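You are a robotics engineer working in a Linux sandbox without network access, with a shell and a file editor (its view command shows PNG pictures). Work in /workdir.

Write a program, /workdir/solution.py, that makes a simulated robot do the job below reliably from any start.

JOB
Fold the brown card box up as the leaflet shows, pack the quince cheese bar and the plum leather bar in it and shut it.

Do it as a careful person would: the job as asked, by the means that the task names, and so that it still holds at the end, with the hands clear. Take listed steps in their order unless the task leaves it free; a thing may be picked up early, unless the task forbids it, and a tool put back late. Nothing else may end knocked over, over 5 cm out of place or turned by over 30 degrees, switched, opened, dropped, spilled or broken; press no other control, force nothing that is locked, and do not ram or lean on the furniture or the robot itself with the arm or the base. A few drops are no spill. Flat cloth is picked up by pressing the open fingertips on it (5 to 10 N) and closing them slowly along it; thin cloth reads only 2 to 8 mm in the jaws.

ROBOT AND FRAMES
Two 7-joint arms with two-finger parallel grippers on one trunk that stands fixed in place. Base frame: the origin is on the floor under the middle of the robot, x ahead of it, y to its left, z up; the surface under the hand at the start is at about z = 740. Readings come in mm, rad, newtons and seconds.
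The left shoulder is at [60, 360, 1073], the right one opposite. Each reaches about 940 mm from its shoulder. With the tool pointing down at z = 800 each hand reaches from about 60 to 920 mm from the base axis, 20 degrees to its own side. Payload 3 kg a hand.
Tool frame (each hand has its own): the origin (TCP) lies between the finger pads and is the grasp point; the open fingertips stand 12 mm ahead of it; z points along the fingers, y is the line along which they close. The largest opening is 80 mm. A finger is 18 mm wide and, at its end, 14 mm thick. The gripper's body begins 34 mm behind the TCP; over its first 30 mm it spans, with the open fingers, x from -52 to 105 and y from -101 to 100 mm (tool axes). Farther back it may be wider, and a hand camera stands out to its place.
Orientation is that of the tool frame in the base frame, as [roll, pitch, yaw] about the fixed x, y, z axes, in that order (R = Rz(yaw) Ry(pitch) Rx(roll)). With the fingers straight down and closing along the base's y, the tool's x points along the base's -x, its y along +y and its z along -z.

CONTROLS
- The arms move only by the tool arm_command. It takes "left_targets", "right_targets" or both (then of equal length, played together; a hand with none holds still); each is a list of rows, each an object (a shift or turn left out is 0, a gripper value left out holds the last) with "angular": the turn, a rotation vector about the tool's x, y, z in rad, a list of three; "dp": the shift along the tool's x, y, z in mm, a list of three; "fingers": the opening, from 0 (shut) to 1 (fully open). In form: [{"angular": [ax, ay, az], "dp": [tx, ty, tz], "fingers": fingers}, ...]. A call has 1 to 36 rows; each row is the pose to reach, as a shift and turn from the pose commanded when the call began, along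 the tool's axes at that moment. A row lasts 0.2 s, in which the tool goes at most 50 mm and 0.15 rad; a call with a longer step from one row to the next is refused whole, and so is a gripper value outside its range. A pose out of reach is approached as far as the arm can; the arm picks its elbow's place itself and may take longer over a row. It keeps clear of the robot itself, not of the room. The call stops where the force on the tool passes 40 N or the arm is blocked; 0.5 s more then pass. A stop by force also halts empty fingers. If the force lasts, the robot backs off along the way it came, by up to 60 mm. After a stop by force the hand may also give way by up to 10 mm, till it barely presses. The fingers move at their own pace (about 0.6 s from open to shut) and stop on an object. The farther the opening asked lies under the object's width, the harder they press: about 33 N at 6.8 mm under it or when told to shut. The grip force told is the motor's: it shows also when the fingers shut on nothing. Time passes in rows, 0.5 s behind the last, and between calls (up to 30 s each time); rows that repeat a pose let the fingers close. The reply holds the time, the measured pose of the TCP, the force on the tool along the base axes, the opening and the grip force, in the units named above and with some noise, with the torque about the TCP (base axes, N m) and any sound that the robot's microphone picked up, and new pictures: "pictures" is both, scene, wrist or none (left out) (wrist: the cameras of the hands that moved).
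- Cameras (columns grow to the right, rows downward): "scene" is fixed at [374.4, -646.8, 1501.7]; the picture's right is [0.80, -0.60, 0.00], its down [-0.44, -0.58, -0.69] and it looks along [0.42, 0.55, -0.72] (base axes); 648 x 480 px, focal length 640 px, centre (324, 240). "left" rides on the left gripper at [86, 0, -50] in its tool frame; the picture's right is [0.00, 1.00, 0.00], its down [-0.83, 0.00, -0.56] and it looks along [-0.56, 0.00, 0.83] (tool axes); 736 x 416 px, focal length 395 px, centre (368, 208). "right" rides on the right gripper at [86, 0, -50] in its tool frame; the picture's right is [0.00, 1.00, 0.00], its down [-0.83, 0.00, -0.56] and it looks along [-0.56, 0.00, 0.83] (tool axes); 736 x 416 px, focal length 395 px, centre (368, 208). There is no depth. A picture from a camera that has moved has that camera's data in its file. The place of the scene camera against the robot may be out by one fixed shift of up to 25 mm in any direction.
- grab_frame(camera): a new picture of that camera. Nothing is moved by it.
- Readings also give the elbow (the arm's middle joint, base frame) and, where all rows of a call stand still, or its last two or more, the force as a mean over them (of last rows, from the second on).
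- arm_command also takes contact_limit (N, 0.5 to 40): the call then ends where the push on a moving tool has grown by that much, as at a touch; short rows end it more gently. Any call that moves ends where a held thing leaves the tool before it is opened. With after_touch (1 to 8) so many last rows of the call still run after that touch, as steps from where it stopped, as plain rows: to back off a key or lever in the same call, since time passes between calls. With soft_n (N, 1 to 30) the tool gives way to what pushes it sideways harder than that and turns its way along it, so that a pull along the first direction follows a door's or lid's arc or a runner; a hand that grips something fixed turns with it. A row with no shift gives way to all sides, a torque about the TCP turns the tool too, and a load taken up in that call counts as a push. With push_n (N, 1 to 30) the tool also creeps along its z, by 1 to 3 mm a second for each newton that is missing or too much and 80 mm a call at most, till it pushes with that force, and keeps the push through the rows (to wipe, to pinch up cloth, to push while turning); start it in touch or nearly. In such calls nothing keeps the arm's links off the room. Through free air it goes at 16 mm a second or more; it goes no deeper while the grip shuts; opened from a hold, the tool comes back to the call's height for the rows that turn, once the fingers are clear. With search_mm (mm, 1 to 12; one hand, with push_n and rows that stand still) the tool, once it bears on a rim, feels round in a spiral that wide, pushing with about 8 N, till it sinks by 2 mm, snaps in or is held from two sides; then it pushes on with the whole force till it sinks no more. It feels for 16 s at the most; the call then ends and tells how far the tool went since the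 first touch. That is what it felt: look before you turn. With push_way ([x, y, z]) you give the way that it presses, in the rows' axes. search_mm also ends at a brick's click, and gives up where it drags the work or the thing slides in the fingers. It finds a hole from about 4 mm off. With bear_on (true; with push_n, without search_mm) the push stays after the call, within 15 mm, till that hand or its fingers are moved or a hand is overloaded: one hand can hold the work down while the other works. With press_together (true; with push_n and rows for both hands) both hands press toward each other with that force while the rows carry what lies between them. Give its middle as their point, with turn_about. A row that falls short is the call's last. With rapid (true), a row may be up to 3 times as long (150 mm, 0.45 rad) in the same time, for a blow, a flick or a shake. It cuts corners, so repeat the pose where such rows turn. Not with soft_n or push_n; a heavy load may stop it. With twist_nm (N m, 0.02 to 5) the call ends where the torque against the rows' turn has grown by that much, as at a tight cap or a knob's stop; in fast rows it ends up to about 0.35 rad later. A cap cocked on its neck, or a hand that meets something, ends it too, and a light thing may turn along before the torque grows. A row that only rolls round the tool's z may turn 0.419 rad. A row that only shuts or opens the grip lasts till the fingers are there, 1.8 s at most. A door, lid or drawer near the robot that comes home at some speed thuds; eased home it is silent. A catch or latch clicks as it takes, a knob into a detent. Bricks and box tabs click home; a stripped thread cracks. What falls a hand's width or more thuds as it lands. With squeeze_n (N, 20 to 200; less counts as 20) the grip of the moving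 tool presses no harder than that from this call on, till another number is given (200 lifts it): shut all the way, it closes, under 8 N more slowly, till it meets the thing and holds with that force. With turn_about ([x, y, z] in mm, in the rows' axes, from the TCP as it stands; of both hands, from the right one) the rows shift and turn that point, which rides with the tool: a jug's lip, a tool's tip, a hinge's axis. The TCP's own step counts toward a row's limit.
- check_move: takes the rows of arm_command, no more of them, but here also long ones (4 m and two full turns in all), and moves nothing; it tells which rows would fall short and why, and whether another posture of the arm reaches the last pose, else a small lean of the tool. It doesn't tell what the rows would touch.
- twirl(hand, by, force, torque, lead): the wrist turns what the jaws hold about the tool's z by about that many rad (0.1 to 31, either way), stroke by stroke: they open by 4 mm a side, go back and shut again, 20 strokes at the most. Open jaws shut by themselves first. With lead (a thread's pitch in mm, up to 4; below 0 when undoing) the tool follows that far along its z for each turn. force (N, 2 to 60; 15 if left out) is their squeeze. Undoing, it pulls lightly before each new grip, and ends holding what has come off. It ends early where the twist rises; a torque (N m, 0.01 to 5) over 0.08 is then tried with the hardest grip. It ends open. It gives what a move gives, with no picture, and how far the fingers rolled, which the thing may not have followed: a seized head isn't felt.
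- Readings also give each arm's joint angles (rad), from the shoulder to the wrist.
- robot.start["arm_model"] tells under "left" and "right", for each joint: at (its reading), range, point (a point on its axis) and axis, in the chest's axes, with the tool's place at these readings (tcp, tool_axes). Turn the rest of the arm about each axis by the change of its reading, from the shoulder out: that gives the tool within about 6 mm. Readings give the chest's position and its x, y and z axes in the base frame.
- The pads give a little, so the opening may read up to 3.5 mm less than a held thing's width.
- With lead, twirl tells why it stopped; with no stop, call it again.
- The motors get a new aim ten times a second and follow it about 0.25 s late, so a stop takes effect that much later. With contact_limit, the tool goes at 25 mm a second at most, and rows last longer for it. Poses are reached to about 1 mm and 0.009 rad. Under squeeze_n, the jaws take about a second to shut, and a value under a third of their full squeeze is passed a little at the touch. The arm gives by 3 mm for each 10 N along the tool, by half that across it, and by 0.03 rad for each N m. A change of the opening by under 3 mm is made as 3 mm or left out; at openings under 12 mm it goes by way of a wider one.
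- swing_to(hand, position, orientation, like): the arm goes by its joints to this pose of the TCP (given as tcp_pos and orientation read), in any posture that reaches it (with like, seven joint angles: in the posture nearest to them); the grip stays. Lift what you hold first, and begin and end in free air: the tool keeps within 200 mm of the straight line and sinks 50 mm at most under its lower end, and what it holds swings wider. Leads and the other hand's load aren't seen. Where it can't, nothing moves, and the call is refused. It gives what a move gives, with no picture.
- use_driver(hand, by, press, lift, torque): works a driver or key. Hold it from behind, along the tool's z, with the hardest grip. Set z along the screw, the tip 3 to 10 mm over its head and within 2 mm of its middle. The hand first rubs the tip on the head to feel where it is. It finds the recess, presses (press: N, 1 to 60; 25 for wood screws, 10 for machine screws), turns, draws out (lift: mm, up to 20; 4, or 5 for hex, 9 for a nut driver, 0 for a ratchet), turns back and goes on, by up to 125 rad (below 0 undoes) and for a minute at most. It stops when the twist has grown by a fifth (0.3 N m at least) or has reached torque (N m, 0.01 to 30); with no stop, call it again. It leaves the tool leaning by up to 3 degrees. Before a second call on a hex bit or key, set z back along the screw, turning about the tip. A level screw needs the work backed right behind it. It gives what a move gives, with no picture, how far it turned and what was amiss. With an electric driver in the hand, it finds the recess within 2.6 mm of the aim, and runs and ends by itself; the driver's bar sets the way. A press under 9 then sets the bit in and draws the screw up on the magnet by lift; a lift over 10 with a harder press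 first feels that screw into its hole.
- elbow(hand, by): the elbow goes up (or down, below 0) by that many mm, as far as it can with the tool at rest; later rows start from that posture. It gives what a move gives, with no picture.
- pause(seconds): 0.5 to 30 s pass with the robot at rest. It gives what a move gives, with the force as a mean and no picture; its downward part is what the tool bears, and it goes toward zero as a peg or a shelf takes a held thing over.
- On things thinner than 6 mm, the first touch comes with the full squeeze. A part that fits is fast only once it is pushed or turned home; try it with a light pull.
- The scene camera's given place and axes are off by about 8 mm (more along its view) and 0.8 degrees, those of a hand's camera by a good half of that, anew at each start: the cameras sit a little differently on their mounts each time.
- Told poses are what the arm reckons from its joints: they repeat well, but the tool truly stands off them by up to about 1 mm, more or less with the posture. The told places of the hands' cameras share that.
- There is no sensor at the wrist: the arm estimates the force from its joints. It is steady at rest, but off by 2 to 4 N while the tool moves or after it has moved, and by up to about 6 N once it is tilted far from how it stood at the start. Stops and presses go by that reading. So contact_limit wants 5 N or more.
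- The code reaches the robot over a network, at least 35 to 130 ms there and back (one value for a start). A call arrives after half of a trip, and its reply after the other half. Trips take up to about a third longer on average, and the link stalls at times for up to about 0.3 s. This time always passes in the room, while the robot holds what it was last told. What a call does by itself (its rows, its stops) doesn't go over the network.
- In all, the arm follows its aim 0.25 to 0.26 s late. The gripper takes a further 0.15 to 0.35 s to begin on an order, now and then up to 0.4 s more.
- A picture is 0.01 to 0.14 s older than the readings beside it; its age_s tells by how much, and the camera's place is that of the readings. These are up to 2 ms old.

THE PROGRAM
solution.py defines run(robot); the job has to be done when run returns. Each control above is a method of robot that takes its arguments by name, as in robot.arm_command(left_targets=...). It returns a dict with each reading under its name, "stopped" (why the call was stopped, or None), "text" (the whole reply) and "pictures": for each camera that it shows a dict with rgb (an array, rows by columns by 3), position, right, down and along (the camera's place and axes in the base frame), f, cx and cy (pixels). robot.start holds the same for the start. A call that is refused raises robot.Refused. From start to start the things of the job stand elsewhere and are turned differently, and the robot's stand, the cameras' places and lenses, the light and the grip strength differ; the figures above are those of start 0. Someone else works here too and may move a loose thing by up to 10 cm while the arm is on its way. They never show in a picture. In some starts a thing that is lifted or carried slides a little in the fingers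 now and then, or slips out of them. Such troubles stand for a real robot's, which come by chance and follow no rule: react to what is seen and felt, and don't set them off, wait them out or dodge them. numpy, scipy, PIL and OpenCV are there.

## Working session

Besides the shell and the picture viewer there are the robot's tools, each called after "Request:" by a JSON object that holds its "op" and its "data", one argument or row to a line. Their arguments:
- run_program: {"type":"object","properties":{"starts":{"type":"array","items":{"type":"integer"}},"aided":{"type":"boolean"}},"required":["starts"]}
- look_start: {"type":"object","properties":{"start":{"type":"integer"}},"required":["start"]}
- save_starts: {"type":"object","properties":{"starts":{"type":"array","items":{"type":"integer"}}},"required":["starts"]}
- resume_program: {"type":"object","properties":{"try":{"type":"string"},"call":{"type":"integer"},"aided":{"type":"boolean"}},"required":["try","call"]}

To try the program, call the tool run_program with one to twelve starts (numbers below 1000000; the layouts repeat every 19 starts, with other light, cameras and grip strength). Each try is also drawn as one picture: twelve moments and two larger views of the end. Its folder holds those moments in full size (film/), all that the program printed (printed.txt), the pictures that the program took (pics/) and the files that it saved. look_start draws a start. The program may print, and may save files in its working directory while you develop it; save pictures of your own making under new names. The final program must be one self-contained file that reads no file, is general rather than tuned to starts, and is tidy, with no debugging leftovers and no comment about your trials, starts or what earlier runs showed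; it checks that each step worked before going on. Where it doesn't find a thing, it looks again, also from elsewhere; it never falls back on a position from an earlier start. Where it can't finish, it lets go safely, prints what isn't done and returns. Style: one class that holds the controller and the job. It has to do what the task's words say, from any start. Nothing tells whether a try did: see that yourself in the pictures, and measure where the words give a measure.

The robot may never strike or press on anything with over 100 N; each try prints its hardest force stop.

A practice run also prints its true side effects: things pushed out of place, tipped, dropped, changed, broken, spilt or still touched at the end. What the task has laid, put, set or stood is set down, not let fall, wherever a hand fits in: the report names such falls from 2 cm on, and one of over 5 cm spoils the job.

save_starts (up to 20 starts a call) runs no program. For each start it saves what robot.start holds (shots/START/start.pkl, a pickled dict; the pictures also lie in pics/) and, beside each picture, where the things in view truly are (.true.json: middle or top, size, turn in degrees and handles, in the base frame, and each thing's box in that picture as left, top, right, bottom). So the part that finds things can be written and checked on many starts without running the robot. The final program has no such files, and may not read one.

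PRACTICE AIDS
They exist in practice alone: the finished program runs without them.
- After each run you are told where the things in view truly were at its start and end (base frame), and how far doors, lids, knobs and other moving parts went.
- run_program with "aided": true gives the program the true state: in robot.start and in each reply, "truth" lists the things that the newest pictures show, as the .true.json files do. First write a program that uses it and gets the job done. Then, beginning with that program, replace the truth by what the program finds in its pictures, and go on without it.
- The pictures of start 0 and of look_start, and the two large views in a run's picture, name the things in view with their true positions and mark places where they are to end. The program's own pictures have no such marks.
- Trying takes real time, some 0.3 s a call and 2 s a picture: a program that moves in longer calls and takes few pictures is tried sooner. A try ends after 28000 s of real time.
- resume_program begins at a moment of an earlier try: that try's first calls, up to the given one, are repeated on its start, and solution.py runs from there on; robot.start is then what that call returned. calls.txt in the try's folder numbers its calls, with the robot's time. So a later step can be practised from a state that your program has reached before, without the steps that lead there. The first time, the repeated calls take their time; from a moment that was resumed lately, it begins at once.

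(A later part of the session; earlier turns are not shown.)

```bash
cd /workdir; ls; ls dev; wc -l dev/*.py; cat dev/base.py dev/job.py
```

```text
dev
pics
runs
shots
solution.py
start0
base.py
dry.py
e1.py
e2.py
e3.py
e4.py
geo.py
job.py
kin.py
lid.py
mont.py
rect.py
t1.py
   99 dev/base.py
    5 dev/dry.py
   34 dev/e1.py
   12 dev/e2.py
   16 dev/e3.py
   16 dev/e4.py
   16 dev/geo.py
  192 dev/job.py
  106 dev/kin.py
   46 dev/lid.py
   12 dev/mont.py
   27 dev/rect.py
   11 dev/t1.py
  592 total
import math, json, pickle
import numpy as np
import cv2
from scipy.spatial.transform import Rotation as Rot
np.set_printoptions(precision=1, suppress=True, linewidth=200)

DOWN = np.array([[-1., 0, 0], [0, 1, 0], [0, 0, -1]])
X, Y, Z = np.eye(3)
rad = math.radians
def unit(v):
    v = np.asarray(v, float); return v / np.linalg.norm(v)
def rotm(axis, deg):
    return Rot.from_rotvec(unit(axis) * rad(deg)).as_matrix()
def frame(z, x):
    z = unit(z); x = np.asarray(x, float); x = unit(x - z * (x @ z)); return np.column_stack([x, np.cross(z, x), z])
def V(*a): return np.array(a, float)
def sind(a): return math.sin(rad(a))
def cosd(a): return math.cos(rad(a))
HANDS = ('left', 'right')

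class Base:
    def __init__(self, robot):
        self.robot = robot
        self.r = robot.start
        self.cmd = {h: self.meas(h) for h in HANDS}
        self.T = {}
        self.note(self.r)
    def note(self, r):
        for t in r.get('truth') or []:
            self.T[t['name'].replace('brown card box ', '')] = t
    def meas(self, h):
        return np.array(self.r[h + '_tcp_pos'], float), Rot.from_euler('xyz', self.r[h + '_orientation']).as_matrix()
    def force(self, h): return np.array(self.r[h + '_ft_force'])
    def row(self, h, p, R, f=None):
        p0, R0 = self.cmd[h]
        d = {'dp': (R0.T @ (p - p0)).tolist(), 'angular': Rot.from_matrix(R0.T @ R).as_rotvec().tolist()}
        if f is not None: d['fingers'] = float(f)
        return d
    def play(self, ways, step=45, astep=0.13, **kw):
        """ways: {hand: [(p,R,f), ...]} equal length"""
        n = len(next(iter(ways.values())))
        rows = {h: [] for h in ways}
        last = {h: self.cmd[h] for h in ways}
        for i in range(n):
            k = 1; seg = {}
            for h in ways:
                w = ways[h][i]
                p = last[h][0] if w[0] is None else np.asarray(w[0], float)
                R = last[h][1] if len(w) < 2 or w[1] is None else w[1]
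                f = w[2] if len(w) > 2 else None
                rv = Rot.from_matrix(last[h][1].T @ R).as_rotvec()
                k = max(k, math.ceil(np.linalg.norm(p - last[h][0]) / step), math.ceil(np.linalg.norm(rv) / astep))
                seg[h] = (p, R, f, rv)
            for h, (p, R, f, rv) in seg.items():
                p0, R0 = last[h]
                rows[h] += [(p0 + (p - p0) * (j / k), R0 @ Rot.from_rotvec(rv * j / k).as_matrix(), f) for j in range(1, k + 1)]
                last[h] = (p, R)
        n = len(next(iter(rows.values())))
        pics = kw.pop('pictures', None)
        k = -36
        while k + 36 < n:
            k += 36
            args = {h + '_targets': [self.row(h, *w) for w in rows[h][k:k + 36]] for h in rows}
            if pics and k + 36 >= n: args['pictures'] = pics
            self.r = self.robot.arm_command(**args, **kw); self.note(self.r)
            short = [l for l in self.r['text'].split('\n') if 'reach' in l or 'sound' in l or 'heard' in l or 'click' in l]
            if short: print('   !!', short)
            if 'left the tool' in (self.r['stopped'] or ''):
                print('   (left the tool)')
                for h in rows: self.cmd[h] = self.meas(h)
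                k += int(self.r['stopped'].split('row ')[1].split()[0]) - 1 - 36
                continue
            if self.r['stopped'] or any('reach' in l for l in short):
                if self.r['stopped']: print('   stopped:', self.r['stopped'][:90])
                for h in rows: self.cmd[h] = self.meas(h)
                return False
            for h in rows: self.cmd[h] = rows[h][k:k + 36][-1][:2]
        return True
    def go(self, h, p=None, R=None, f=None, **kw):
        return self.play({h: [(p, R, f)]}, **kw)
    def path(self, h, way, **kw):
        return self.play({h: way}, **kw)
    def snap(self, cam='scene'):
        r = self.robot.grab_frame(camera=cam); self.note(r); return r
    def angles(self):
        return {k: t['now'] for k, t in self.T.items() if 'now' in t and abs(t['now']) > 1.5}
    def show(self, tag='', hands=HANDS):
        b = self.T['brown card box']
        tips = {h: self.B.T @ (self.meas(h)[0] + 12 * self.meas(h)[1][:, 2] - self.c) for h in HANDS}
        ang = ' '.join('%s=%.1f' % (''.join(w[0] for w in k.split()).upper() if k != 'lid' else 'LID', v) for k, v in sorted(self.angles().items()))
        print(tag, 't=%.0f' % self.r['time_s'], 'box', *['%.0f' % v for v in b['centre'] + [b['yaw'], b['tilt']]], '|', ang, '|', *['%s%s F%s' % (h[0], tips[h], self.B.T @ self.force(h)) for h in hands])
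    def boxframe(self):
        b = self.T['brown card box']
        self.c = V(b['centre'][0], b['centre'][1], 740); self.B = rotm(Z, b['yaw'] - 180)
    def P(self, x, y, z): return self.c + self.B @ V(x, y, z)
    def tip(self, x, y, z, zdir, xdir, f=None):
        """pose with the middle of the fingertips at this point of the box frame"""
        R = self.B @ frame(zdir, xdir)
        return (self.P(x, y, z) - 12 * R[:, 2], R, f)

def wrap(a): return (a + 180) % 360 - 180
def blank():
    P = {'front': ('base', (0, 86.5), (0, 1)), 'top': ('front', (0, 134.6), (0, 1)), 'inner': ('top', (0, 141.2), (0, 1)),
         'back': ('base', (0, -86.5), (0, -1)), 'lid': ('back', (0, -134.7), (0, -1)), 'flap': ('lid', (0, -297.6), (0, -1))}
    for s in (-1, 1):
        P['side', s] = ('base', (91.5 * s, 0), (s, 0)); P['wing', s] = ('lid', (87 * s, 0), (s, 0))
        for e in (-1, 1): P['ear', s, e] = (('side', s), (0, 83.2 * e), (0, e))
    return P
PANELS = blank()
class Job(Base):
    edge = 528
    def where(self, snap=False):
        if snap: self.snap('scene')
        self.boxframe(); self.yaw = wrap(self.T['brown card box']['yaw'] - 180)
    def place(self, name, ang):
        """rotation and shift that take the flat panel to its place in the base frame"""
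        if name == 'base': return self.B, self.c
        parent, o, d = PANELS[name]
        R, t = self.place(parent, ang)
        o = V(*o, 1.5); Q = rotm(np.cross(V(*d, 0), Z), ang.get(name, 0))
        return R @ Q, t + R @ (o - Q @ o)
    def on(self, name, ang, at, zdir, xdir, o=None):
        R, t = self.place(name, ang); T = R @ frame(zdir, xdir)
        return (t + R @ V(*at) - 12 * T[:, 2], T, None if o is None else o / 80)
    def split(self, h, R):
        z = R[:, 2]; ax = np.cross(-Z, z); s = np.linalg.norm(ax)
        tilt = ax / s * math.atan2(s, -z[2]) if s > 1e-9 else np.zeros(3)
        x = Rot.from_rotvec(-tilt).apply(R[:, 0]); mid = 65 if h == 'right' else -65
        return tilt, wrap(math.degrees(math.atan2(-x[1], -x[0])) - mid) + mid
    def over(self, h, pose, clear=130):
        """way to a pose: up, across with the wrist turning inside its range, down"""
        p0, R0 = self.cmd[h]; p1, R1, f = pose
        (t0, a0), (t1, a1) = self.split(h, R0), self.split(h, R1)
        q0, q1 = V(*p0[:2], max(p0[2], 740 + clear)), V(*p1[:2], max(p1[2], 740 + clear))
        n = max(1, math.ceil(np.linalg.norm(q1 - q0) / 45), math.ceil((np.linalg.norm(t1 - t0) + rad(abs(a1 - a0))) / 0.14))
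        way = [(q0, R0)] + [(q0 + (q1 - q0) * k / n, Rot.from_rotvec(t0 + (t1 - t0) * k / n).as_matrix() @ rotm(Z, a0 + (a1 - a0) * k / n) @ DOWN, f) for k in range(1, n + 1)]
        return way + [pose]
    def to(self, h, pose, clear=130): return self.path(h, self.over(h, pose, clear), astep=0.145)
    def rest(self, h):
        s = 1 if h == 'left' else -1
        self.to(h, (V(540, s * 420, 980), frame(-Z, V(0, s, 0)), 1))
    # ---- drag the flat blank
    def drag(self, cx, cy):
        h = 'right'
        for k in range(4):
            self.where(); self.show('drag', [h])
            d = V(cx, cy, 740) - self.c
            if abs(d[0]) < 6 and abs(d[1]) < 25 and abs(self.yaw) < 5: return True
            at = V(0, -30, 0)
            p0 = self.P(*at); p1 = V(cx, cy, 740) + at
            p1 = p0 + (p1 - p0) / 0.85 + unit(p1 - p0) * 2
            R0 = self.B @ DOWN; R1 = rotm(Z, -self.yaw / 0.8) @ R0
            self.to(h, (p0 + Z * 20, R0, 1), 30)
            self.path(h, [(p0 + Z * 6.5, R0)] * 2, step=7)
            self.path(h, [(p1 + Z * 6.5, R1)], step=15, astep=0.06)
            self.path(h, [(p1 + Z * 30, R1)])
    def find_edge(self):
        self.to('right', (V(610, -300, 980), frame(-Z, -Y), 1))
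        r = self.snap('right')
        if 'Fake' in str(self.robot): return
        c = r['pictures']['right']
        xs = np.arange(440, 640, 0.5); ys = np.arange(-330, 60, 6.0)
        G = np.stack(np.meshgrid(xs, ys, [740.], indexing='ij'), -1)[:, :, 0]
        d = G - c['position']; z = d @ c['along']
        u = c['cx'] + c['f'] * (d @ c['right']) / z - .5; v = c['cy'] + c['f'] * (d @ c['down']) / z - .5
        im = cv2.remap(np.asarray(c['rgb'], np.float32), u.astype(np.float32), v.astype(np.float32), cv2.INTER_LINEAR)
        blue = (im[..., 2] - im[..., 0]) / (im[..., 2] + im[..., 0] + 5)
        b = cv2.GaussianBlur(blue, (1, 7), 0)
        g = np.clip(b[4:] - b[:-4], -.2, .2).mean(1)
        self.edge = xs[2 + g.argmax()]; print('edge', self.edge, g.max())
    def wait(self, t):
        self.r = self.robot.pause(seconds=t); self.note(self.r)
    def near(self):
        self.where(); return -1 if abs(self.yaw) < 90 else 1
    # ---- the side next to the robot
    def side(self):
        h = 'right'; s = self.near()
        def pose(th, o, r=22):
            return self.on(('side', s), {('side', s): th}, (s * (91.5 + r), 0, 1.5), V(-s, 0, 0), V(0, s, 0), o)
        self.path(h, self.over(h, pose(90, 50, 90), 90) + [pose(55, 50, 90), pose(20, 50, 70), pose(20, 50)], astep=0.145)
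        self.path(h, [pose(20, 0)])
        self.path(h, [pose(t, 0) for t in np.linspace(20, 100, 11)[1:]], astep=0.145); self.show('bent', [h])
        self.path(h, [pose(80, 0), pose(62, 0), pose(60, 40), pose(60, 40), pose(70, 60, 70)], astep=0.145); self.show('rest', [h])
    def flatten(self):
        h = 'right'; s = self.near()
        out = V(s, 0, 0); xdir = V(0, s, 0); y = 0
        def fork(phi, o, press):
            M = V(-54, 3 - press) + V(cosd(phi), sind(phi)) * (14 + o / 2)
            return self.tip(*(out * (91.5 + M[0]) + Z * M[1] + Y * y), out * sind(phi) - Z * cosd(phi), xdir, o / 80)
        self.path(h, [fork(10, 80, -55), fork(10, 80, -3)])
        steps = list(zip(np.r_[np.linspace(12, 27, 7), [27] * 7], np.linspace(76, 24, 14), [8] * 14))
        self.path(h, [fork(10, 80, 2), fork(10, 80, 8), fork(10, 80, 8)] + [fork(*a) for a in steps]); self.wait(6); self.show('flat', [h])
        self.path(h, [fork(*a) for a in steps[-3:2:-2]] + [fork(17, 68, -5), fork(10, 68, -60)]); self.show('rest', [h])
    def carry(self, cx, cy, deg):
        """move the blank by the standing wall next to the robot"""
        h = 'right'; s = self.near()
        def pose(th, o, r=20, u=0):
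            return self.on(('side', s), {('side', s): th}, (s * (91.5 + r), -50, 1.5 - u), V(-s, 0, 0), V(0, s, 0), o)
        self.path(h, self.over(h, pose(83, 50, 70), 90) + [pose(83, 50)], astep=0.145)
        self.path(h, [pose(83, 0)])
        p0, R0, _ = pose(88, 0)
        com0 = self.P(0, -70, 0); B1 = rotm(Z, self.yaw + deg); com1 = V(cx, cy, 740) + B1 @ V(0, -70, 0)
        way = [(p0, R0)]
        n = max(4, int(abs(deg) / 8) + 1)
        for t in np.linspace(0, 1, n + 1)[1:]:
            Q = rotm(Z, deg * t); c = com0 + (com1 - com0) * t - X * 50 * math.sin(math.pi * t) * (abs(deg) > 90)
            way.append((c + Q @ (p0 - com0) + Z * (2 if t < 1 else 0), Q @ R0))
        self.c = V(cx, cy, 740); self.B = B1
        self.path(h, way + [pose(83, 0)], astep=0.145); self.show('carried', [h])
        self.path(h, [pose(83, 50)])
        self.path(h, [pose(83, 50, 75)]); self.show('let go', [h])
    def hand_at(self, e):
        """the hand on the side of that end of the box"""
        return 'left' if e * self.B[1, 1] > 0 else 'right'
    def hold(self, h, x, y, lean=0, press=6, o=80):
        own = self.B.T @ V(0, 1 if h == 'left' else -1, 0); own = Y * np.sign(own[1])
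        z = -Z * cosd(lean) - own * sind(lean); up = 9 * sind(lean)
        self.to(h, self.tip(x, y, 8 + up, z, own, o / 80), 100)
        self.path(h, [self.tip(x, y, 3 + up - press, z, own)] * 2, step=6)
    def ears(self, e, which=(1, -1)):
        self.where(); h = self.hand_at(e); g = self.hand_at(-e)
        self.hold(g, 0, -180 if e > 0 else 170); self.show('hold', [g])
        near = self.near()
        for s in [near * w for w in which]:
            self.where()
            def pose(th, o, side=83, up=0):
                return self.on(('ear', s, e), {('side', s): side, ('ear', s, e): th}, (s * (91.5 + 28 + up), e * (83.2 + 42), 1.5), V(-s, 0, 0), V(0, e, 0), o)
            self.path(h, self.over(h, pose(0, 40, 82, 40), 90) + [pose(0, 40, 82)], astep=0.145)
            self.path(h, [pose(0, 0, 82)])
            self.path(h, [pose(t, 0) for t in np.linspace(0, 147, 19)[1:]], astep=0.145); self.wait(3); self.show('ear', [h])
            self.path(h, [pose(t, 0) for t in np.linspace(147, 90, 8)[1:]] + [pose(90, 30), pose(90, 30, 82, 45)], astep=0.145); self.show('rest', [h])
        self.path(g, [(self.cmd[g][0] + Z * 60,)])
    def grip_side(self, h, s, y, lean, th=90):
        """pinch a side wall from above and hold it at that angle"""
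        own = np.sign((self.B.T @ V(0, 1 if h == 'left' else -1, 0))[1])
        def pose(a, o, up=0):
            z = V(-s * cosd(lean), -own * sind(lean), 0)
            return self.on(('side', s), {('side', s): a}, V(s * (91.5 + 24), y, 1.5) - z * up, z, V(0, own, 0), o)
        self.path(h, self.over(h, pose(80, 50, 50), 100) + [pose(80, 50)], astep=0.145)
        self.path(h, [pose(80, 0)])
        self.path(h, [pose(th, 0)])
        self.leave_side = [pose(th, 40), pose(th, 40), pose(th, 40, 60)]
    def lift_wall(self, e, top=58):
        h = self.hand_at(e); s = self.near(); name = 'front' if e > 0 else 'back'
        def pose(b, o, out=0):
            return self.on(name, {name: b}, (s * (78.5 + out), e * (86.5 + 35), 1.5), V(-s, 0, 0), V(0, e, 0), o)
        up = lambda t, dx, dz: self.tip(s * (91.5 + dx), e * 125, dz, V(-s * sind(t), 0, -cosd(t)), V(0, e, 0), 0.4)
        self.path(h, self.over(h, up(0, 0, 110), 110) + [up(35, 50, 75), up(70, 45, 25), pose(0, 30, 40), pose(0, 30)], astep=0.145); self.show('at', [h]); print(self.r[h + '_joint angles'])
        self.path(h, [pose(0, 0)])
        self.path(h, [pose(b, 0) for b in np.linspace(0, top, 9)[1:]]); self.show('up', [h]); print(self.r[h + '_opening'])
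        self.path(h, [pose(b, 0) for b in np.linspace(top, 30, 5)[1:]] + [pose(30, 20)])
        self.path(h, [pose(30, 20, 45), up(70, 50, 45), up(35, 50, 95), up(0, 30, 130)], astep=0.145); self.show('rest', [h])
    def pin(self):
        g = self.hand_at(-1)
        at = lambda z, o: self.tip(0, -87, z, V(0, sind(17), -cosd(17)), -Y, o / 80)
        self.to(g, at(65, 80), 100)
        self.path(g, [at(52, 80), at(44, 80)], step=4); self.show('pin', [g])
        self.path(g, [at(42, 74), at(40, 68), at(38, 63), at(36, 60), at(35, 60), at(35, 60)], step=4); self.show('pin', [g]); self.snap(g)
    def jaws(self, A, o, lean):
        """A: pad corner of the inner finger"""
        u = V(cosd(lean), -sind(lean)); M = A + u * o / 2
        return self.tip(0, M[0], M[1], V(0, -sind(lean), -cosd(lean)), self.B.T @ -X, o / 80)
    def outer(self, K, o=50, lean=20): return self.jaws(K + 14 * V(cosd(lean), -sind(lean)), o, lean)
    def on_front(self, b, r=90): return self.outer(V(86.5 + 1.5 * sind(b) + r * cosd(b), 1.5 + r * sind(b) - 1.5 * cosd(b)))
    def raise_front(self):
        h = self.hand_at(1)
        self.to(h, self.outer(V(190, 42)), 110)
        self.path(h, [self.on_front(b, r) for b, r in zip(np.linspace(27, 90, 8), np.linspace(96, 90, 8))]); self.wait(3); self.show('90')
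        self.path(h, [self.outer(V(165, 75))]); self.show('rest', [h])
    def roll(self):
        h = self.hand_at(1)
        def touch(g, l):
            c2 = V(86.5, 49.6) + 6.6 * V(-sind(min(g * .8, 90)), cosd(min(g * .8, 90)))
            return c2 + l * V(-sind(g), cosd(g)) + 1.5 * V(cosd(g), sind(g))
        def pose(g, l):
            K = touch(g, l)
            if g <= 70: return self.outer(K)
            lean = np.interp(g, [100, 150], [20, 0])
            return self.jaws(K, min(50, max(0, 88 - K[0]) / cosd(lean)), lean)
        self.path(h, [self.on_front(b) for b in np.linspace(45, 90, 6)]); self.show('90')
        for gs in ([(10, 36), (20, 36), (30, 36), (45, 36), (60, 37), (70, 38), (80, 34), (90, 34)], [(100, 35), (110, 37), (120, 39), (130, 42), (140, 44), (148, 44)], [(157, 40), (165, 38)]):
            ok = self.path(h, [pose(*a) for a in gs], step=8); self.show('g %d o %.0f' % (gs[-1][0], self.r[h + '_opening']), [h])
            if not ok: self.snap(h); return
        def rock(lean, o, z=14):
            p, R, _ = self.jaws(V(88, z) - o * V(cosd(lean), -sind(lean)), o, lean)
            return p, R, 0
        for a in ((0, 18), (4, 16), (8, 14), (12, 12), (6, 11), (0, 10), (0, 10, 10)):
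            self.path(h, [rock(*a)]); self.show('rock %d o %.1f f %.0f' % (a[0], self.r[h + '_opening'], self.r[h + '_finger_force']), [h])
        p, R, _ = rock(0, 10)
        self.path(h, [(p, R, 0.5)]); self.path(h, [(p + Z * 120, R)]); self.show('free')
        self.snap(h)
```

```bash
cd /workdir; cat dev/lid.py dev/e3.py dev/e4.py; cat dev/dry.py dev/kin.py; ls runs | tail -8
```

```text
    # ---- lid parts, lid flat on the table
    def own(self, h): return Y * np.sign((self.B.T @ V(0, 1 if h == 'left' else -1, 0))[1])
    def wing(self, last=13, t=6):
        h = self.hand_at(-1); s = self.near(); own = self.own(h); y = -228
        def pose(th, o, r=18):
            return self.on(('wing', s), {('wing', s): th}, (s * (87 + r), y, 1.5), V(-s, 0, 0), own, o)
        self.path(h, self.over(h, pose(90, 50, 90), 90) + [pose(55, 50, 90), pose(20, 50, 70), pose(20, 50)], astep=0.145)
        self.path(h, [pose(20, 0)])
        self.path(h, [pose(t, 0) for t in np.linspace(20, 100, 11)[1:]], astep=0.145); self.show('bent', [h])
        self.path(h, [pose(80, 0), pose(62, 0), pose(60, 40), pose(60, 40), pose(70, 60, 70)], astep=0.145)
        out = V(s, 0, 0); self.where()
        def fork(phi, o, press):
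            M = V(-54, 3 - press) + V(cosd(phi), sind(phi)) * (14 + o / 2)
            return self.tip(*(out * (87 + M[0]) + Z * M[1] + Y * y), out * sind(phi) - Z * cosd(phi), own, o / 80)
        self.path(h, [fork(10, 80, -55), fork(10, 80, -3)])
        steps = list(zip(np.r_[np.linspace(12, 27, 7), [27] * 7], np.linspace(76, last, 14), [8] * 14))
        self.path(h, [fork(10, 80, 2), fork(10, 80, 8), fork(10, 80, 8)] + [fork(*a) for a in steps]); self.wait(t); self.show('flat', [h])
        self.path(h, [fork(*a) for a in steps[-3:2:-2]] + [fork(17, 68, -5), fork(10, 68, -60)]); self.snap(h); self.show('rest', [h])
    def pinch_roll(self, name, y, x, top, t=0):
        e = int(np.sign(y)); h = self.hand_at(e); s = self.near()
        def pose(b, o, out=0):
            return self.on(name, {name: b}, (s * (x + out), y, 1.5), V(-s, 0, 0), V(0, e, 0), o)
        up = lambda t, dx, dz: self.tip(s * (x + 13 + dx), y, dz, V(-s * sind(t), 0, -cosd(t)), V(0, e, 0), 0.4)
        self.path(h, self.over(h, up(0, 0, 110), 110) + [up(35, 50, 75), up(70, 45, 25), pose(0, 30, 40), pose(0, 30)], astep=0.145); self.show('at', [h])
        self.path(h, [pose(0, 0)])
        self.path(h, [pose(b, 0) for b in np.linspace(0, top, 12)[1:]]); self.show('up', [h])
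        if t: self.wait(t)
        self.path(h, [pose(b, 0) for b in np.linspace(top, top / 2, 6)[1:]] + [pose(top / 2, 20)])
        self.path(h, [pose(top / 2, 20, 45), up(70, 50, 45), up(35, 50, 95), up(0, 30, 130)], astep=0.145); self.snap(h); self.show('rest', [h])
    def move(self, h, cx, cy, deg):
        self.where(); s = self.near(); own = self.own(h)
        def pose(o, r=20):
            return self.on(('side', s), {('side', s): 91}, (s * (91.5 + r), -35, 1.5), V(-s, 0, 0), own, o)
        self.path(h, self.over(h, pose(40, 70), 90) + [pose(40)], astep=0.145)
        self.path(h, [pose(0)])
        p0, R0, _ = pose(0)
        com0 = self.P(0, -70, 0); B1 = rotm(Z, self.yaw + deg); com1 = V(cx, cy, 740) + B1 @ V(0, -70, 0)
        way = []
        n = max(4, int(abs(deg) / 8) + 1)
        for t in np.linspace(0, 1, n + 1)[1:]:
            Q = rotm(Z, deg * t); c = com0 + (com1 - com0) * t
            way.append((c + Q @ (p0 - com0) + Z * (2 if t < 1 else 0), Q @ R0))
        self.c = V(cx, cy, 740); self.B = B1
        self.path(h, way, astep=0.145)
        self.path(h, [pose(40)])
        self.path(h, [pose(40, 75)]); self.where(); self.show('moved', [h])

def run(robot):
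    j = Job(robot)
    j.edge = 523.5
    j.snap('left'); j.snap('right'); j.where(True)
    j.rest('right')
    j.move('left', j.edge + 92.7 - 42, -140, -wrap(j.yaw - 180))
    j.pinch_roll('flap', -297.6 - 20, 61, 88)
    j.move('left', j.edge + 87, -70, -wrap(j.yaw - 180))
    j.wing()
    j.move('left', j.edge + 87, 70, 180 - wrap(j.yaw - 180))
    j.rest('left'); j.where(True)
    j.wing()
    j.move('right', j.edge + 92.7 - 25, -50, -j.yaw)
    j.pinch_roll('back', -86.5 - 35, 77, 58, 3)
    j.snap('scene')
def run(robot):
    j = Job(robot)
    j.rest('left')
    j.find_edge()
    j.drag(j.edge + 91.5, -150)
    j.side()
    j.flatten()
    j.where(); j.carry(j.edge + 91.5, -170, -180 - j.yaw)
    j.side()
    j.flatten()
    j.where(); j.carry(j.edge - 25 + 91.5, -50, -wrap(j.yaw - 180))
    j.snap('scene')
    j.ears(1)
    j.ears(-1)
    j.rest('left'); j.rest('right')
    j.snap('scene'); j.show('end')
import sys; sys.path.insert(0,'/workdir/dev')
from kin import *
ns={}; exec(compile(open('/workdir/solution.py').read(),'solution.py','exec'),ns)
box=[float(v) for v in sys.argv[2:5]] or None
f=Fake(int(sys.argv[1]),box); ns['run'](f); print('time',f.t,'calls',f.n)
import pickle, numpy as np, math
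from scipy.spatial.transform import Rotation as Rot
S=pickle.load(open('/workdir/shots/0/start.pkl','rb'))
def rodr(a,t):
    K=np.array([[0,-a[2],a[1]],[a[2],0,-a[0]],[-a[1],a[0],0]]); return np.eye(3)+math.sin(t)*K+(1-math.cos(t))*K@K
class Arm:
    def __init__(s,h):
        m=S['arm_model'][h]; s.h=h
        s.at=np.array(m['at']); s.rng=np.array(m['range']); o=np.array([0,0,1073.])
        s.pt=np.array(m['point'])+o; s.ax=np.array(m['axis']); s.ax/=np.linalg.norm(s.ax,axis=1)[:,None]
        s.tcp=np.array(m['tcp'])+o; s.R0=Rot.from_matrix(np.array(m['tool_axes']).T).as_matrix()
    def fk(s,q):
        R=np.eye(3); t=np.zeros(3); P=[];A=[]
        for i in range(7):
            p=R@s.pt[i]+t; a=R@s.ax[i]; P.append(p);A.append(a)
            Q=rodr(a,q[i]-s.at[i]); R=Q@R; t=Q@(t-p)+p
        return R@s.tcp+t, R@s.R0, np.array(P), np.array(A)
    def ik(s,p,R,q,it=30):
        q=np.array(q,float)
        for k in range(it):
            pp,RR,P,A=s.fk(q)
            e=np.r_[(p-pp)/300,Rot.from_matrix(R@RR.T).as_rotvec()]
            if np.linalg.norm(e)<3e-4: break
            J=np.vstack([np.cross(A,pp-P).T/300,A.T])
            w=np.ones(7)
            for _ in range(3):
                Jw=J*w
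                dq=w*(Jw.T@np.linalg.solve(Jw@Jw.T+1e-3*np.eye(6),e))
                lo=s.rng[:,0].copy(); lo[3]=0.5
                bad=((q+dq<lo)|(q+dq>s.rng[:,1]))&(w>0)
                if not bad.any(): break
                w[bad]=0
            q=np.clip(q+dq*min(1,0.3/max(1e-9,abs(dq).max())),lo,s.rng[:,1])
        pp,RR,_,_=s.fk(q)
        return q,np.linalg.norm(p-pp),np.linalg.norm(Rot.from_matrix(R@RR.T).as_rotvec())
    def spheres(s,q,opening=0):
        p,R,P,A=s.fk(q); out=[]
        def cap(a,b,r,n,name):
            for t in np.linspace(0,1,n): out.append((*(a+(b-a)*t),r,name))
        cap(P[1],P[2],62,5,0); cap(P[3]-A[3]*55,P[3]+A[3]*55,58,3,1)
        u=A[4]*np.sign(A[4]@(P[4]-P[3])); f0=P[4]-384*u
        cap(f0,f0+u*140,58,3,2)
        side=A[5]*(1 if s.h=='right' else 1)
        cap(f0+u*170+side*55,P[4]+side*75,38,5,3)
        cap(P[4]-side*5,P[4]+side*50,50,2,4)
        z=R[:,2]; top=p-207*z
        cap(top-z*35,top+z*70,47,4,5); cap(P[4],top,48,3,4)
        T=lambda *v:p+R@np.array(v,float)
        cap(T(0,-75,-60),T(0,75,-60),27,7,6); cap(T(0,-72,-85),T(0,72,-85),30,6,6)
        cap(T(86,0,-52),T(92,0,-56),18,2,7); cap(T(30,0,-90),T(86,0,-55),8,5,7)
        cap(T(-40,0,-70),T(-40,0,-110),12,3,7)
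        for sg in (-1,1): cap(T(0,sg*(opening/2+7),3),T(0,sg*(opening/2+14),-30),10,4,8)
        return np.array(out)
ARM={h:Arm(h) for h in ('left','right')}
NAMES=['upper','elbow','fore','fore2','wrist','link7','hand','cam','finger']
def gap(ql,qr,ol=0,orr=0):
    a=ARM['left'].spheres(ql,ol); b=ARM['right'].spheres(qr,orr)
    d=np.linalg.norm(a[:,None,:3]-b[None,:,:3],axis=2)-a[:,None,3]-b[None,:,3]
    i,j=np.unravel_index(d.argmin(),d.shape); return d[i,j],NAMES[int(a[i,4])],NAMES[int(b[j,4])]
class Fake:
    """kinematic stand-in for the robot"""
    class Refused(Exception): pass
    def __init__(s,start=0,box=None):
        import json
        s.start=pickle.load(open(f'/workdir/shots/{start}/start.pkl','rb'))
        s.q={h:np.array(s.start[h+'_joint angles']) for h in ARM}; s.o={h:80. for h in ARM}
        s.pose={h:(np.array(s.start[h+'_tcp_pos']),Rot.from_euler('xyz',s.start[h+'_orientation']).as_matrix()) for h in ARM}
        T={}
        for c in ['scene','left','right']:
            for t in json.load(open(f'/workdir/shots/{start}/pics/000_{c}.true.json'))['things']: T[t['name']]=t
        if box: T['brown card box'].update(centre=[box[0],box[1],741],yaw=180+box[2])
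        s.truth=list(T.values()); s.start['truth']=s.truth; s.t=0; s.n=0; s.verbose=True
    def reply(s,text=''):
        r=dict(s.start); r.update(text=text,stopped=None,time_s=s.t)
        for h in ARM:
            r[h+'_tcp_pos']=s.pose[h][0].tolist(); r[h+'_orientation']=Rot.from_matrix(s.pose[h][1]).as_euler('xyz').tolist(); r[h+'_joint angles']=s.q[h].tolist(); r[h+'_opening']=s.o[h]
        return r
    def arm_command(s,left_targets=None,right_targets=None,**kw):
        rows={h:t for h,t in (('left',left_targets),('right',right_targets)) if t}
        p0=dict(s.pose); n=len(next(iter(rows.values()))); worst=(1e9,); err={h:(0,0) for h in rows}; low={h:(1e9,) for h in rows}; s.n+=1
        assert n<=36
        for i in range(n):
            for h,t in rows.items():
                w=t[i]; p=p0[h][0]+p0[h][1]@np.array(w.get('dp',[0,0,0])); R=p0[h][1]@Rot.from_rotvec(w.get('angular',[0,0,0])).as_matrix()
                if 'fingers' in w: s.o[h]=80*w['fingers']
                s.q[h],e,ea=ARM[h].ik(p,R,s.q[h]); s.pose[h]=(p,R); err[h]=max(err[h],(e,ea))
                sp=ARM[h].spheres(s.q[h],s.o[h]); sp=sp[(sp[:,4]<8)&(sp[:,0]+sp[:,3]>505)]
                if len(sp): k=(sp[:,2]-sp[:,3]).argmin(); low[h]=min(low[h],(sp[k,2]-sp[k,3]-740,NAMES[int(sp[k,4])]))
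            worst=min(worst,gap(s.q['left'],s.q['right'],s.o['left'],s.o['right'])+(i,))
        s.t+=0.2*n+0.6
        msg=''
        if worst[0]<35: msg+=' GAP %.0f %s-%s row %d'%worst
        for h in rows:
            if err[h][0]>1.5 or err[h][1]>0.01: msg+=' %s SHORT %.0f %.2f'%(h,*err[h])
            if low[h][0]<8: msg+=' %s LOW %.0f %s'%(h,*low[h])
            m=np.minimum(s.q[h]-ARM[h].rng[:,0],ARM[h].rng[:,1]-s.q[h]); m[3]=min(m[3],s.q[h][3]-0.5)
            if m.min()<0.15: msg+=' %s LIMIT j%d %s'%(h,m.argmin()+1,np.round(s.q[h],2).tolist())
        if msg and s.verbose: print('   [fake call %d]'%s.n,msg)
        return s.reply()
    def swing_to(s,hand,position,orientation,like=None):
        R=Rot.from_euler('xyz',orientation).as_matrix(); p=np.array(position)
        s.q[hand],e,ea=ARM[hand].ik(p,R,like if like is not None else s.q[hand],200); s.pose[hand]=(p,R); s.t+=3
        if e>1: print('   swing SHORT',e)
        return s.reply()
    def pause(s,seconds): s.t+=seconds; return s.reply()
    def grab_frame(s,camera): return s.reply()
024_start14
025_start14
026_start14
027_start14
028_start14
029_start14
030_start14
031_start14
```

View /workdir/start0/pics/000_scene.png

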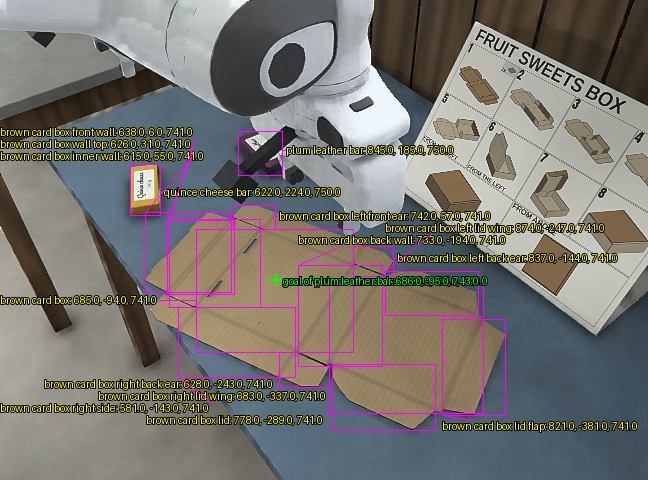

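```bash
cd /workdir; ls runs/031_start14 runs/031_start14/pics runs/031_start14/film; ls pics; cat shots/0/pics/000_scene.true.json | head -c 6000
```

```text
runs/031_start14:
calls.txt
film
film.png
pics
printed.txt
solution.py

runs/031_start14/film:
00_231s.png
01_231s.png
02_231s.png
03_231s.png
04_231s.png
05_231s.png
06_244s.png
07_244s.png
08_244s.png
09_244s.png
10_252s.png
11_252s.png

runs/031_start14/pics:
146_left.json
146_left.png
147_left.json
147_left.png
148_right.json
148_right.png
149_scene.json
149_scene.png
165_right.json
165_right.png
167_left.json
167_left.png
a.png
b.png
leaf.png
m0.png
m18.png
m9.png
{"time_s": 0.0, "things": [{"name": "brown card box", "centre": [685.0, -94.0, 741.0], "size": [183.0, 173.0, 3.0], "yaw": -155.0, "tilt": 0, "foot_top_z": [740.0, 743.0], "box": [196, 229, 353, 352]}, {"name": "quince cheese bar", "centre": [622.0, 224.0, 750.0], "size": [110.0, 48.0, 20.0], "yaw": 64.0, "tilt": 0, "foot_top_z": [740.0, 760.0], "box": [130, 164, 160, 215]}, {"name": "brown card box inside", "top": [686.0, -95.0, 743.0], "size": [156.0, 136.0], "yaw": -155.0}, {"name": "plum leather bar", "centre": [845.0, 185.0, 750.0], "size": [110.0, 48.0, 20.0], "yaw": 88.0, "tilt": 0, "foot_top_z": [740.0, 760.0], "box": [238, 131, 282, 175]}, {"name": "brown card box right back ear", "centre": [628.0, -243.0, 741.0], "handles": [[640.0, -260.0, 741.0]], "moves": "turns", "axis": [-0.9, -0.43, 0.0], "pivot": [616.0, -219.0, 741.0], "now": 0.0, "shut_open": [90.0, 0.0], "box": [279, 352, 329, 387]}, {"name": "brown card box inner wall", "centre": [615.0, 55.0, 741.0], "handles": [[608.0, 70.0, 741.0]], "moves": "turns", "axis": [0.9, 0.43, 0.0], "pivot": [625.0, 34.0, 741.0], "now": 0.0, "shut_open": [90.0, 0.0], "box": [145, 212, 231, 292]}, {"name":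 "brown card box right lid wing", "centre": [683.0, -337.0, 741.0], "handles": [[676.0, -353.0, 741.0]], "moves": "turns", "axis": [-0.43, 0.9, 0.0], "pivot": [699.0, -327.0, 741.0], "now": 0.0, "shut_open": [90.0, 0.0], "box": [332, 364, 435, 430]}, {"name": "brown card box back wall", "centre": [733.0, -194.0, 741.0], "moves": "turns", "axis": [-0.9, -0.43, 0.0], "pivot": [722.0, -172.0, 741.0], "now": -0.0, "shut_open": [90.0, 0.0], "box": [298, 265, 382, 366]}, {"name": "brown card box left front ear", "centre": [742.0, 57.0, 741.0], "handles": [[723.0, 74.0, 741.0]], "moves": "turns", "axis": [0.9, 0.43, 0.0], "pivot": [755.0, 31.0, 741.0], "now": -0.0, "shut_open": [90.0, 0.0], "box": [233, 205, 275, 229]}, {"name": "brown card box wall top", "centre": [626.0, 31.0, 741.0], "moves": "turns", "axis": [0.9, 0.43, 0.0], "pivot": [628.0, 28.0, 741.0], "now": -0.0, "shut_open": [90.0, 0.0], "box": [167, 220, 234, 294]}, {"name": "brown card box right side", "centre": [581.0, -143.0, 741.0], "moves": "turns", "axis": [-0.43, 0.9, 0.0], "pivot": [603.0, -133.0, 741.0], "now": 0.0, "shut_open": [90.0, 0.0], "box": [178, 307, 295, 377]}, {"name": "brown card box lid", "centre": [778.0, -289.0, 741.0], "moves": "turns", "axis": [-0.9, -0.43, 0.0], "pivot": [743.0, -216.0, 741.0], "now": 0.0, "shut_open": [90.0, 0.0], "box": [329, 278, 483, 413]}, {"name": "brown card box front wall", "centre": [638.0, 6.0, 741.0], "moves": "turns", "axis": [0.9, 0.43, 0.0], "pivot": [648.0, -16.0, 741.0], "now": -0.0, "shut_open": [90.0, 0.0], "box": [169, 219, 260, 307]}, {"name": "brown card box lid flap", "centre": [821.0, -381.0, 741.0], "handles": [[826.0, -392.0, 741.0]], "moves": "turns", "axis": [-0.9, -0.43, 0.0], "pivot": [812.0, -363.0, 741.0], "now": 0.0, "shut_open": [90.0, 0.0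], "box": [442, 319, 505, 415]}, {"name": "brown card box left back ear", "centre": [837.0, -144.0, 741.0], "handles": [[837.0, -167.0, 741.0]], "moves": "turns", "axis": [-0.9, -0.43, 0.0], "pivot": [826.0, -119.0, 741.0], "now": 0.0, "shut_open": [90.0, 0.0], "box": [353, 246, 393, 276]}, {"name": "brown card box left lid wing", "centre": [874.0, -247.0, 741.0], "handles": [[891.0, -251.0, 741.0]], "moves": "turns", "axis": [0.43, -0.9, 0.0], "pivot": [856.0, -252.0, 741.0], "now": 0.0, "shut_open": [90.0, 0.0], "box": [385, 271, 478, 315]}]}
```

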